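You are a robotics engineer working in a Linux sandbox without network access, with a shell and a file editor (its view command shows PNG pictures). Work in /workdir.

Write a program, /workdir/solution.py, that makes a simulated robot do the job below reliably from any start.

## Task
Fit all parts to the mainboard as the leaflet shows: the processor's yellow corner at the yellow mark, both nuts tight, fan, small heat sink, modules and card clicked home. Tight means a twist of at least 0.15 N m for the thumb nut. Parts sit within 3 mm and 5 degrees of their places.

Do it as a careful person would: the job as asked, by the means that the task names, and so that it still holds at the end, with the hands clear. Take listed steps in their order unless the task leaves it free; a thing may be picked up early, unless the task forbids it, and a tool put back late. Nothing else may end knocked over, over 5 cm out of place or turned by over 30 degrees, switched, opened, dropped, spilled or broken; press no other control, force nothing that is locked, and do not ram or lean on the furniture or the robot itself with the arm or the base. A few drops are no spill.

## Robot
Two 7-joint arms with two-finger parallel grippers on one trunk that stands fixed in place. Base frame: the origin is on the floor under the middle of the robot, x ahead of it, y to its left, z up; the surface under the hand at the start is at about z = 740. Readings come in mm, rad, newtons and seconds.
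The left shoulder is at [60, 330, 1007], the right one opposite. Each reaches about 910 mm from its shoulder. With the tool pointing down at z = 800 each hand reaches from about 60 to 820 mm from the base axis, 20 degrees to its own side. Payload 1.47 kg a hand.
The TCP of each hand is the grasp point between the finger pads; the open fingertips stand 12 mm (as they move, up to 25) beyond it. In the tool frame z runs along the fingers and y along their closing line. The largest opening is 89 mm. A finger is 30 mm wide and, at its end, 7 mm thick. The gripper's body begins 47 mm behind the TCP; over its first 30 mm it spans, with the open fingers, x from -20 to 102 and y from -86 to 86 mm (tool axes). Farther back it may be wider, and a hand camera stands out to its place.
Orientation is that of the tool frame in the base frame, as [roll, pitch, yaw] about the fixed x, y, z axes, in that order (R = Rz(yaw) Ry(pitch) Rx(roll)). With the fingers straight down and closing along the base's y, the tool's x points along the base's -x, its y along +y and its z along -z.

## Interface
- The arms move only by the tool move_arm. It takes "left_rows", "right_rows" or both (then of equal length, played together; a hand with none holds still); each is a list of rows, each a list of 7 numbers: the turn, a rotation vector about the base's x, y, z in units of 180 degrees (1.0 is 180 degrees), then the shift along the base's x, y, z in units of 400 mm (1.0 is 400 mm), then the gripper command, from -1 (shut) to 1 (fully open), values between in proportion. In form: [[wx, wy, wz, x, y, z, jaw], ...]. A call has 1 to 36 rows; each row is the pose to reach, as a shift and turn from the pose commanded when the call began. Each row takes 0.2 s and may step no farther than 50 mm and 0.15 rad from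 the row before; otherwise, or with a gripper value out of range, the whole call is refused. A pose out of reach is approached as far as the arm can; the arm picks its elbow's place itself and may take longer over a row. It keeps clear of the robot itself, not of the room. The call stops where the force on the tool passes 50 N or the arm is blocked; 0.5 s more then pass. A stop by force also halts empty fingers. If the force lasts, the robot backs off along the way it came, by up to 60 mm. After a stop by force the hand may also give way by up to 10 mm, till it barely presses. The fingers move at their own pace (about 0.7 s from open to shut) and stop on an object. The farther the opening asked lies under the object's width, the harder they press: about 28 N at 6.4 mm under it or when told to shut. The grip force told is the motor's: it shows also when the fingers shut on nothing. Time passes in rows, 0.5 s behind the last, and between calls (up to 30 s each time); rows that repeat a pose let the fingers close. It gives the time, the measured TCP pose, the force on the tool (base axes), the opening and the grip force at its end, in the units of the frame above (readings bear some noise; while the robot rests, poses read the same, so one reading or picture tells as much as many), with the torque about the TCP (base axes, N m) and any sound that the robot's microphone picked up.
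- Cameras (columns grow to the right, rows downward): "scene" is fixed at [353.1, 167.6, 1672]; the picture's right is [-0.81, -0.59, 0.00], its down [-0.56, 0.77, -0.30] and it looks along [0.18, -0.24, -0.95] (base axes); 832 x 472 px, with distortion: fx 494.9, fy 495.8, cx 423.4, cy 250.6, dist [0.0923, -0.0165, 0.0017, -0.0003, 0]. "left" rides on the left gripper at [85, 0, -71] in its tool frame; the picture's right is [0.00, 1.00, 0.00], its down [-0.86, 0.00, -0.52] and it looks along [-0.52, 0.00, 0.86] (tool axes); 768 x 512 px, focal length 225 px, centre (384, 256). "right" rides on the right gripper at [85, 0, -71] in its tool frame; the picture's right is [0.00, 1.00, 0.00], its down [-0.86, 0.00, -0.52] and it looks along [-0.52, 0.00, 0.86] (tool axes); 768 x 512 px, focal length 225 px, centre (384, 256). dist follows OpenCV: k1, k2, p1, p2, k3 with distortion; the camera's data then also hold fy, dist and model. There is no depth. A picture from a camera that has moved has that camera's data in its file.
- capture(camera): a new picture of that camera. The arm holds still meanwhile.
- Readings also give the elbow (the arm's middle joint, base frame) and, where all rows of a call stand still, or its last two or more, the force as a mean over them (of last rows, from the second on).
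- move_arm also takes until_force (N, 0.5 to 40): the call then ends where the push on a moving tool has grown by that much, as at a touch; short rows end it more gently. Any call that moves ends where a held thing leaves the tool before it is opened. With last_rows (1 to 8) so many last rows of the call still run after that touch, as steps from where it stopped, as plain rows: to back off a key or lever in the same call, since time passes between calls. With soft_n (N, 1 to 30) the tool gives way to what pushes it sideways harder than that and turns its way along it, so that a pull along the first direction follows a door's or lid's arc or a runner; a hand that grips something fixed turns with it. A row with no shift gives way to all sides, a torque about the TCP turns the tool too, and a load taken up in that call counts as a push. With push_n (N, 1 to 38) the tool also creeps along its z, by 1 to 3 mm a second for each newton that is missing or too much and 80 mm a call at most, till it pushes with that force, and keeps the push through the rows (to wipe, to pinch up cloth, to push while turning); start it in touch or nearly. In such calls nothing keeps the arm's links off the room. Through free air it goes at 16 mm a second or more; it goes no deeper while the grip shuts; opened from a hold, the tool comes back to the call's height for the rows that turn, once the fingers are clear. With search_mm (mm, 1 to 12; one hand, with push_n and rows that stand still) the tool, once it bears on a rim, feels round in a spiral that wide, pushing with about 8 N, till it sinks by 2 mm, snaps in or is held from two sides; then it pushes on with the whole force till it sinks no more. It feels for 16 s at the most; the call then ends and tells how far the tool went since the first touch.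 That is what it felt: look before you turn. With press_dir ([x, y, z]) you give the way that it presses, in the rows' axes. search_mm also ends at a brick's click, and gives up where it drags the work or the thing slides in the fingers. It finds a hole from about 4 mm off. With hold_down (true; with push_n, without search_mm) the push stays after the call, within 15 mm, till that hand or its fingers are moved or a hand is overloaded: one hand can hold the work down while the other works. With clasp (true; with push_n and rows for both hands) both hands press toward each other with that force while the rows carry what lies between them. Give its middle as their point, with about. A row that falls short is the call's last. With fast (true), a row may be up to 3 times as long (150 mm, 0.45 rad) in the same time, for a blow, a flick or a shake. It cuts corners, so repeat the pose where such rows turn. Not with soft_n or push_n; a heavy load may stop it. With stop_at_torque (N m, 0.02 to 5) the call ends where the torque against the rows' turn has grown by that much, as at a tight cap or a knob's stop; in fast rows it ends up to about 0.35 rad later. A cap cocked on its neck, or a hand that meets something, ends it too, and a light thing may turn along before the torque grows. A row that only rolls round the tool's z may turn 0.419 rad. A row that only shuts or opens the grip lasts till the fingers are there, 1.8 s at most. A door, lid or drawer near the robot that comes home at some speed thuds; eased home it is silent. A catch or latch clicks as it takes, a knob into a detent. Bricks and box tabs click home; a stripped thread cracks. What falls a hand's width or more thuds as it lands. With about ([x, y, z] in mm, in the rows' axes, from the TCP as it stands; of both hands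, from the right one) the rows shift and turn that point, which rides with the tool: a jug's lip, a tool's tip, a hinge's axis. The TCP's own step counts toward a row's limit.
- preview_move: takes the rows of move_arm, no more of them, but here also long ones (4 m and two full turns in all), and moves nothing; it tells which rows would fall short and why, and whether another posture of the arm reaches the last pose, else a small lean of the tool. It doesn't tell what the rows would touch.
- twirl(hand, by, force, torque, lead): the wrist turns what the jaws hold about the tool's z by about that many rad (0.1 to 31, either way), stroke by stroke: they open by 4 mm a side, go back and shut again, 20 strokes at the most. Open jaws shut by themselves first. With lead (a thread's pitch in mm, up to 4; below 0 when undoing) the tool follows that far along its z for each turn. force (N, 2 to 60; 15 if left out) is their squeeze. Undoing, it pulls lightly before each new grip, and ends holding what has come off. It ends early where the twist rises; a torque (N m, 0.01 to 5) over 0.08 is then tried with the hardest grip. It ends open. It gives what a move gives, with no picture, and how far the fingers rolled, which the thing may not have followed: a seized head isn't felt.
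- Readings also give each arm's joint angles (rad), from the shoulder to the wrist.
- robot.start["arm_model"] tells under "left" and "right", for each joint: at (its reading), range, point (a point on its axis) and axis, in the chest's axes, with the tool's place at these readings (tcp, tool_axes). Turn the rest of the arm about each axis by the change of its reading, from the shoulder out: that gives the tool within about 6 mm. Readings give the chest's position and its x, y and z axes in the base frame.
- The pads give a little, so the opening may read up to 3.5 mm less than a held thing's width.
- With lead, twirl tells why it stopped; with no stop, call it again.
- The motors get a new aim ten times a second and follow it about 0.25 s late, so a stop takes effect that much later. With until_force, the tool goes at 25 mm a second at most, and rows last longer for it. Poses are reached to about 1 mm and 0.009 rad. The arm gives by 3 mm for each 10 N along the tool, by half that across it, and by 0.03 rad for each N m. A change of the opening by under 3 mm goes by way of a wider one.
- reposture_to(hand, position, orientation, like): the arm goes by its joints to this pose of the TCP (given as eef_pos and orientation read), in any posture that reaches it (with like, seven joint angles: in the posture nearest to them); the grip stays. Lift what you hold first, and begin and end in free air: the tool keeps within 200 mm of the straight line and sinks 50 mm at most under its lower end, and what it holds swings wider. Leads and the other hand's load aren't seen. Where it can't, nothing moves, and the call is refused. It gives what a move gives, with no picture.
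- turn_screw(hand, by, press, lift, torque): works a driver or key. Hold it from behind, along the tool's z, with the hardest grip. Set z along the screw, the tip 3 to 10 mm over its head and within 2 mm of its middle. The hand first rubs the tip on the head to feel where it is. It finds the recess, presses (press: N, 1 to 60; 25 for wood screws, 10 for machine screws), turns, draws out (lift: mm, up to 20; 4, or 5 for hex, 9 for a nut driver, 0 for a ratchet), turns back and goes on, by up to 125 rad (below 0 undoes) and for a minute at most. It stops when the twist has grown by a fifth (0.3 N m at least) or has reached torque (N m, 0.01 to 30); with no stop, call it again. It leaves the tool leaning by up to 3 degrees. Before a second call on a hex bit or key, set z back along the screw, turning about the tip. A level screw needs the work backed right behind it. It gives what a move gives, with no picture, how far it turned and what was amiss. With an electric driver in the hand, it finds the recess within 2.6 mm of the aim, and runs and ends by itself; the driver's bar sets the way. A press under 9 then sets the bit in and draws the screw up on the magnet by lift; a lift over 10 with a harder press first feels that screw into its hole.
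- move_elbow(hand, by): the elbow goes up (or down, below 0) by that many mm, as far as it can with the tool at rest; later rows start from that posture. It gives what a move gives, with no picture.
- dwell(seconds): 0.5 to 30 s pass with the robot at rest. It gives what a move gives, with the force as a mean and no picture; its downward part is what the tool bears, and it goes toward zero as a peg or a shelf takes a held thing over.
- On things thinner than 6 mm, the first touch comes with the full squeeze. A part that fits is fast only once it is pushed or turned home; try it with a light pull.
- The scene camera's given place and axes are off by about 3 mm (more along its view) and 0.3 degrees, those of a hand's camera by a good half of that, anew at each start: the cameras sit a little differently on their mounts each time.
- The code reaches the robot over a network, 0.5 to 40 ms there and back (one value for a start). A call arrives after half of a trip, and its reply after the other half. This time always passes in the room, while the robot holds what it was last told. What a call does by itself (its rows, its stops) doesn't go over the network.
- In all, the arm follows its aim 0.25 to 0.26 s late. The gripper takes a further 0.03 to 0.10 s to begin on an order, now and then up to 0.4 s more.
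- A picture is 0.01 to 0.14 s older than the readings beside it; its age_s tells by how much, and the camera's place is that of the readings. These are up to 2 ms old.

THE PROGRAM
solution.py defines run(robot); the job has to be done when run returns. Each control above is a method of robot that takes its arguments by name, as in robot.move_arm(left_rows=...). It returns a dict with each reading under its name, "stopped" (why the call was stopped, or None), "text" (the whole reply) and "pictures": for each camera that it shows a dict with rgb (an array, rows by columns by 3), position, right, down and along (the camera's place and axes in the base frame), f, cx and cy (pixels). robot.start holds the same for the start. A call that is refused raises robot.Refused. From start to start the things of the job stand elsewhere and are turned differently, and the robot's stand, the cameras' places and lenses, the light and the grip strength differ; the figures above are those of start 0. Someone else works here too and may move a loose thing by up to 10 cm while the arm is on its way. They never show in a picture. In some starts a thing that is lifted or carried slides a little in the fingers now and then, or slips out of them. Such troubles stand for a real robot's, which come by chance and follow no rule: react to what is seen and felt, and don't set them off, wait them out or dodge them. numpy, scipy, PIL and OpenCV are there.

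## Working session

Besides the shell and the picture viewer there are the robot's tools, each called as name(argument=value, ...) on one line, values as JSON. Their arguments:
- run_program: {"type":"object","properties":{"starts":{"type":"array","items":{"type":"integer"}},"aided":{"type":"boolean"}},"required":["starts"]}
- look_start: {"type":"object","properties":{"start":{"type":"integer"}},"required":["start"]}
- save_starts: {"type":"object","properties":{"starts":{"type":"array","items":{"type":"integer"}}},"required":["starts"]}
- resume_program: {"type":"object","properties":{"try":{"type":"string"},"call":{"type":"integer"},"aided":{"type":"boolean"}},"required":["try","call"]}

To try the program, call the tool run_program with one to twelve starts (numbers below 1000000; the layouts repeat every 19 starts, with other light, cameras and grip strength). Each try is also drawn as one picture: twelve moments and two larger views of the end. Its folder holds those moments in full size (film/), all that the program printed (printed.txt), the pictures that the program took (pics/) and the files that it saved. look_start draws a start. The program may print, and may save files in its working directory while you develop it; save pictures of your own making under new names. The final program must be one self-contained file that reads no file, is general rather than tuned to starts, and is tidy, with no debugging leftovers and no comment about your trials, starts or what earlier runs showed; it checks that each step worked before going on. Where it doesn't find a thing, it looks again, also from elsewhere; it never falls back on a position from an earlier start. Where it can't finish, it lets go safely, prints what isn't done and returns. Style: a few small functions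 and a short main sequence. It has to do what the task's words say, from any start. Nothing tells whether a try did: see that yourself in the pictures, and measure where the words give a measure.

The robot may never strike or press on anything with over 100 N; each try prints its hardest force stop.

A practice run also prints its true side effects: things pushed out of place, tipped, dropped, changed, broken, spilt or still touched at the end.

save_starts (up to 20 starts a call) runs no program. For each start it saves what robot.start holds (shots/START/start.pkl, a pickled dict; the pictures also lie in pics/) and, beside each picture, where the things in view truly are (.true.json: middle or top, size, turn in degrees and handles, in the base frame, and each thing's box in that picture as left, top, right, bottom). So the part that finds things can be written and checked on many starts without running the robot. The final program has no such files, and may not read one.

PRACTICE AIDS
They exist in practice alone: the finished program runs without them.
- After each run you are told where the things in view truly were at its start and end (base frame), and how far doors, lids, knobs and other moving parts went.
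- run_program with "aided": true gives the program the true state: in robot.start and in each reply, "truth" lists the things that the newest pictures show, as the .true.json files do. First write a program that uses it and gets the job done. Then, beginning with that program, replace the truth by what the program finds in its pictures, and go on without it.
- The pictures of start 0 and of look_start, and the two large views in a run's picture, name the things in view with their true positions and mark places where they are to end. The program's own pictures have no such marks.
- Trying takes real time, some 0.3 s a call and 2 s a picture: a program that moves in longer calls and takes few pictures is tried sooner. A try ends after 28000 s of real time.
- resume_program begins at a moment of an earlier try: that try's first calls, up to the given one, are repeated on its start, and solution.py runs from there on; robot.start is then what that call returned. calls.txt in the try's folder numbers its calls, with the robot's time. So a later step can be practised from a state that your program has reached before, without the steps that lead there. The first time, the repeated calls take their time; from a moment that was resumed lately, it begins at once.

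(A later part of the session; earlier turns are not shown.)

View /workdir/runs/040_start278/film.png

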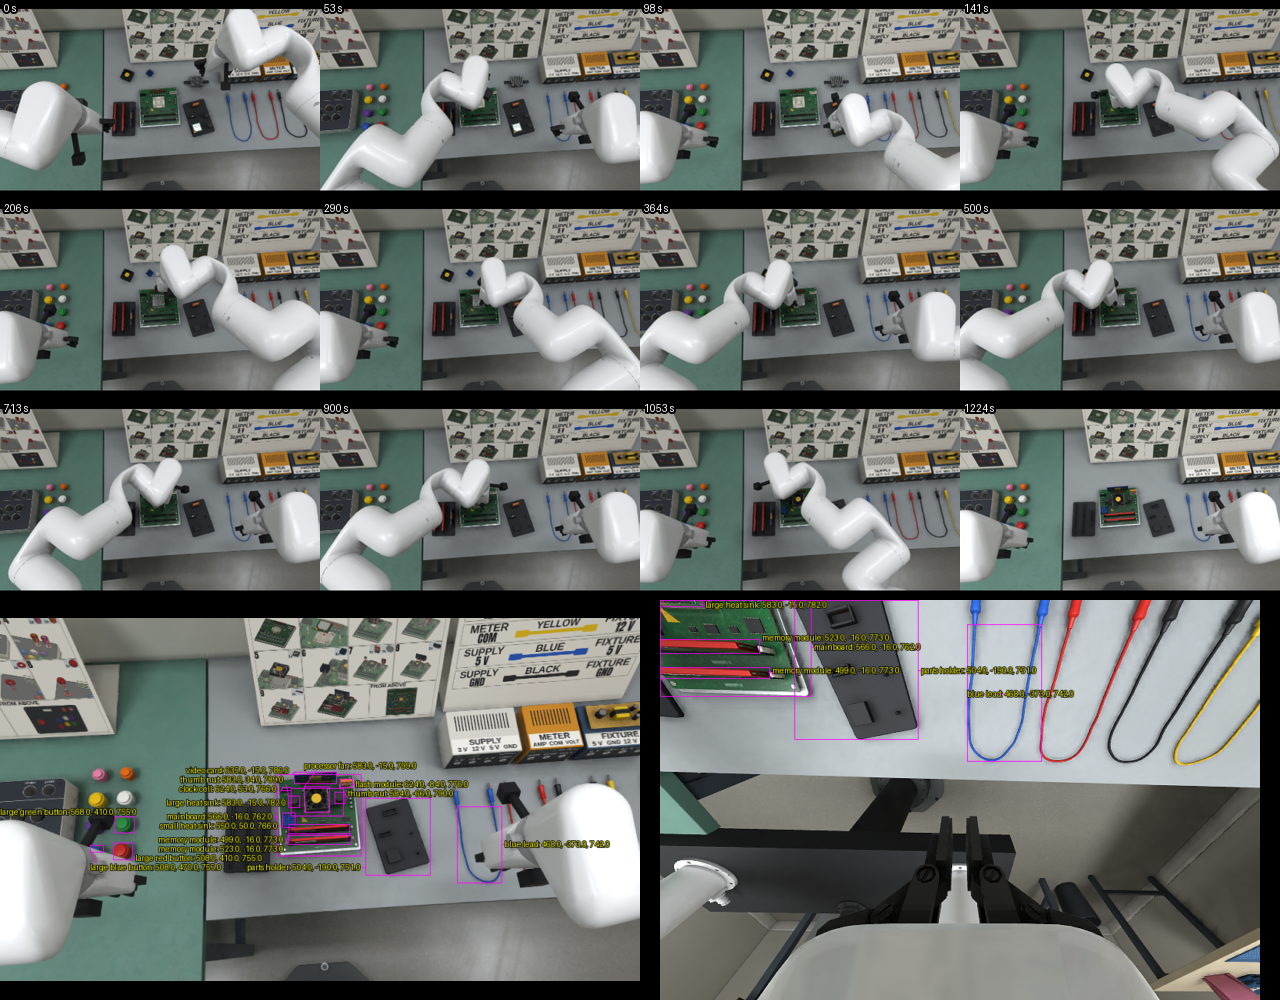

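View /workdir/runs/040_start277/film.png

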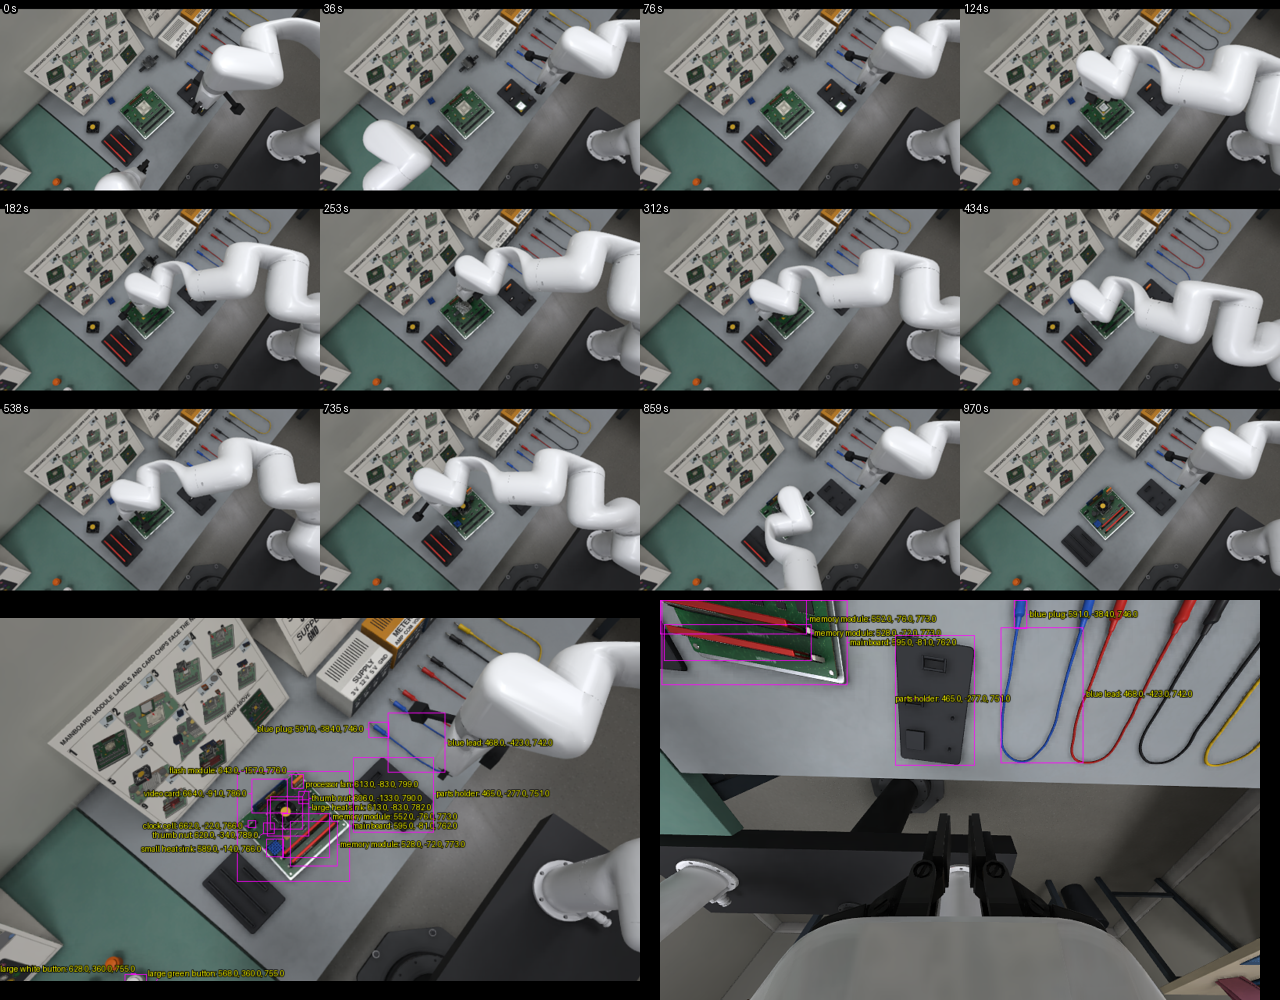

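View /workdir/runs/040_start276/film.png

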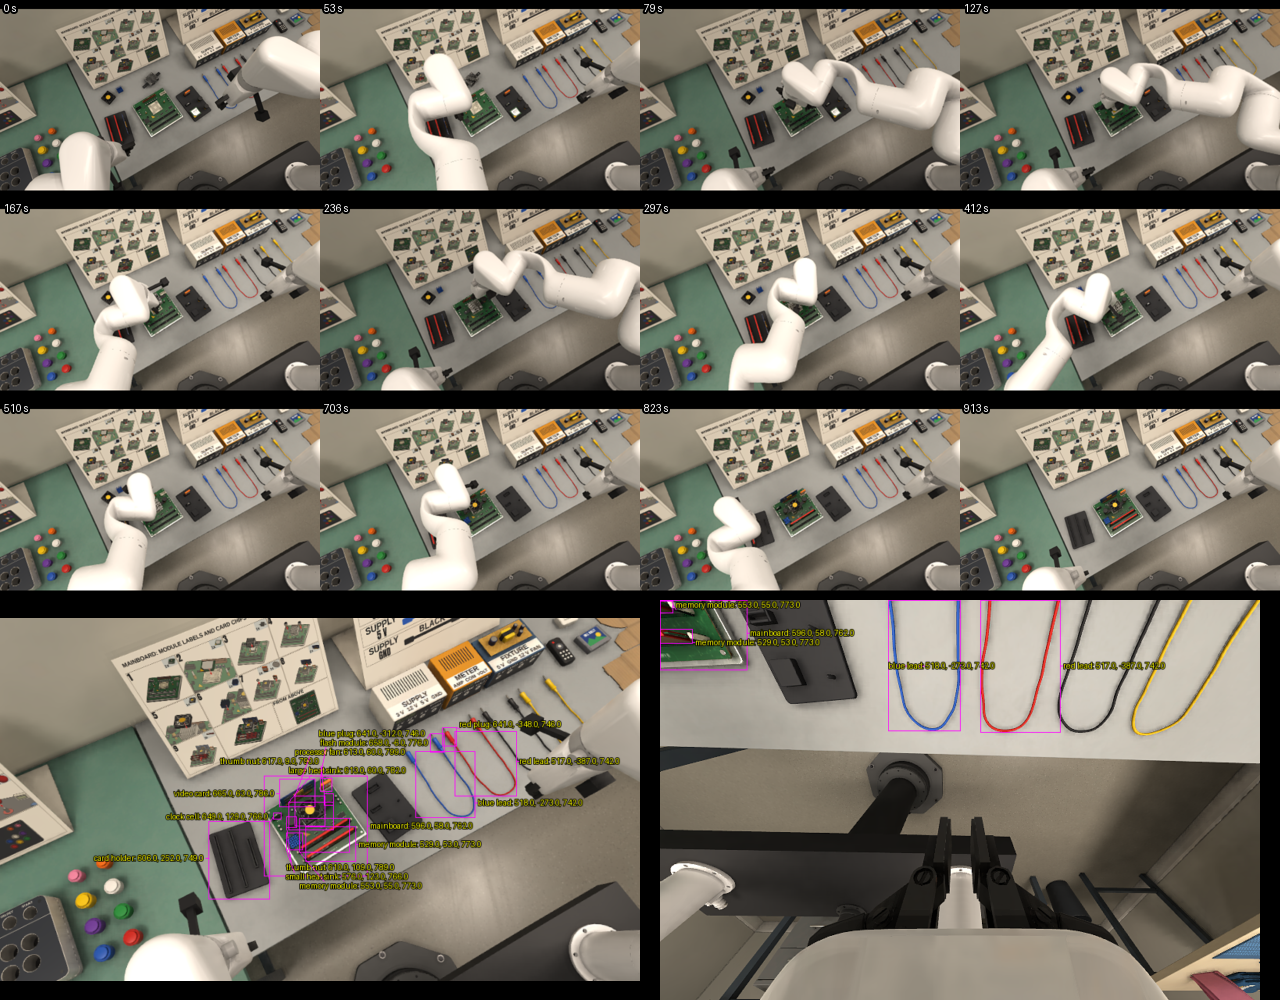

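View /workdir/runs/039_start272/film.png

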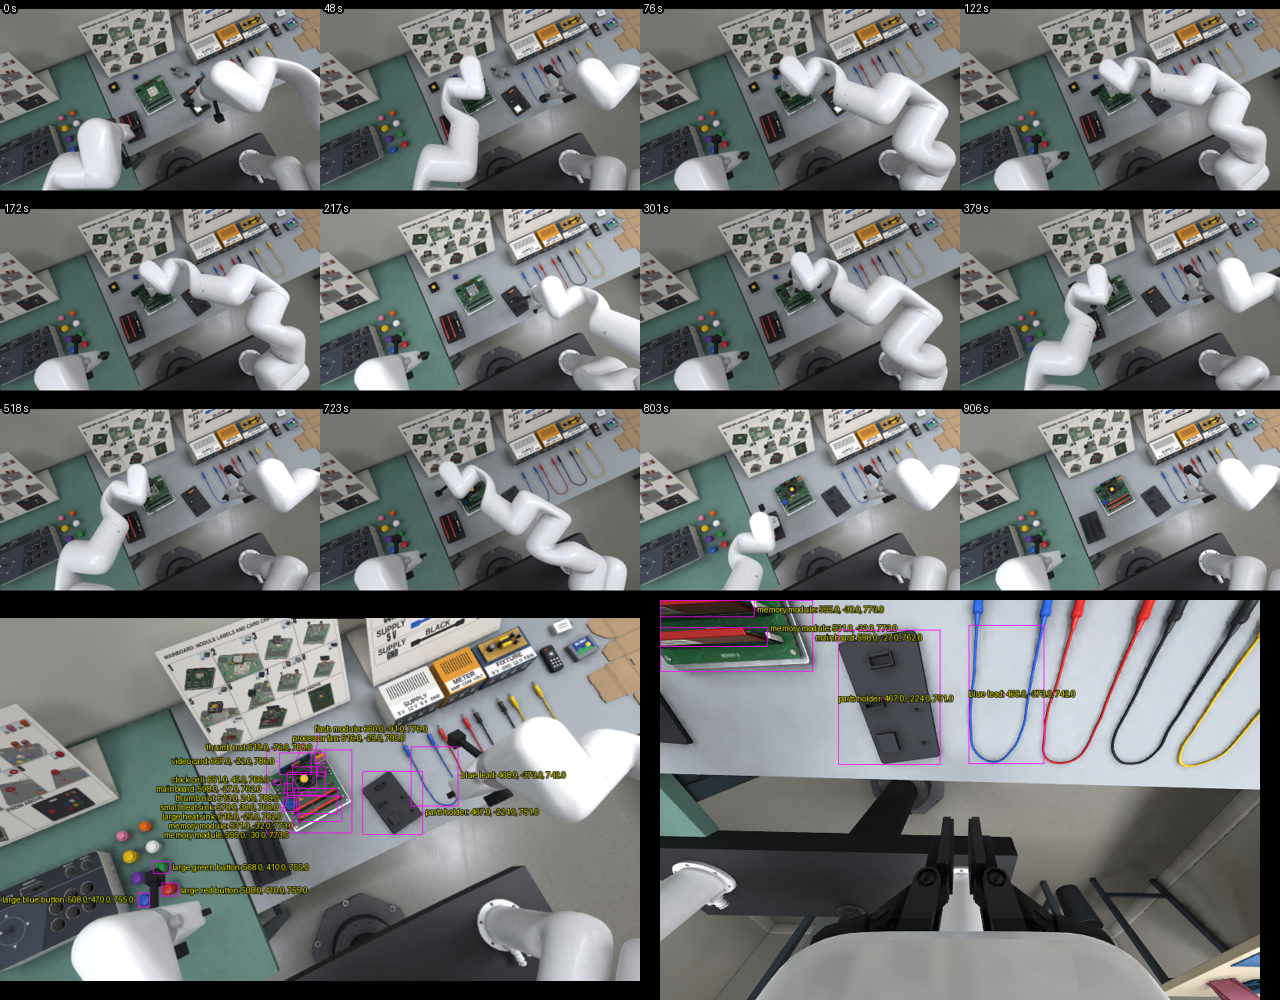

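```bash
cd /workdir; tail -12 runs/039_start272/calls.txt | cut -c1-260; python3 -m py_compile solution.py && echo compiles; grep -nE "open\(|imwrite|imread|pickle|truth|np\.load|np\.save" solution.py | head; grep -n "print(" solution.py
```

```text
687 892.3 s move_arm
688 893.2 s move_arm
689 894.1 s move_arm
690 895.2 s move_arm
691 896.6 s move_arm
692 897.6 s dwell
693 897.6 s capture
694 899.4 s move_arm
695 900.4 s dwell
696 900.5 s capture
697 904.5 s move_arm
698 905.5 s dwell
compiles
1613:            print(f"Looking again, because {lost}.")
1644:    print("This may still lean:", ", ".join(part.name for part in parts))
1724:        print(f"While clearing away, {trouble}.")
1740:        print(f"All parts are fitted, the nuts are tight and {bench.ear.catches} catches hold.")
1742:        print(f"Stopped, because {trouble}. Not done:", ", ".join(part.name for part in bench.parts[len(fitted):]))
```

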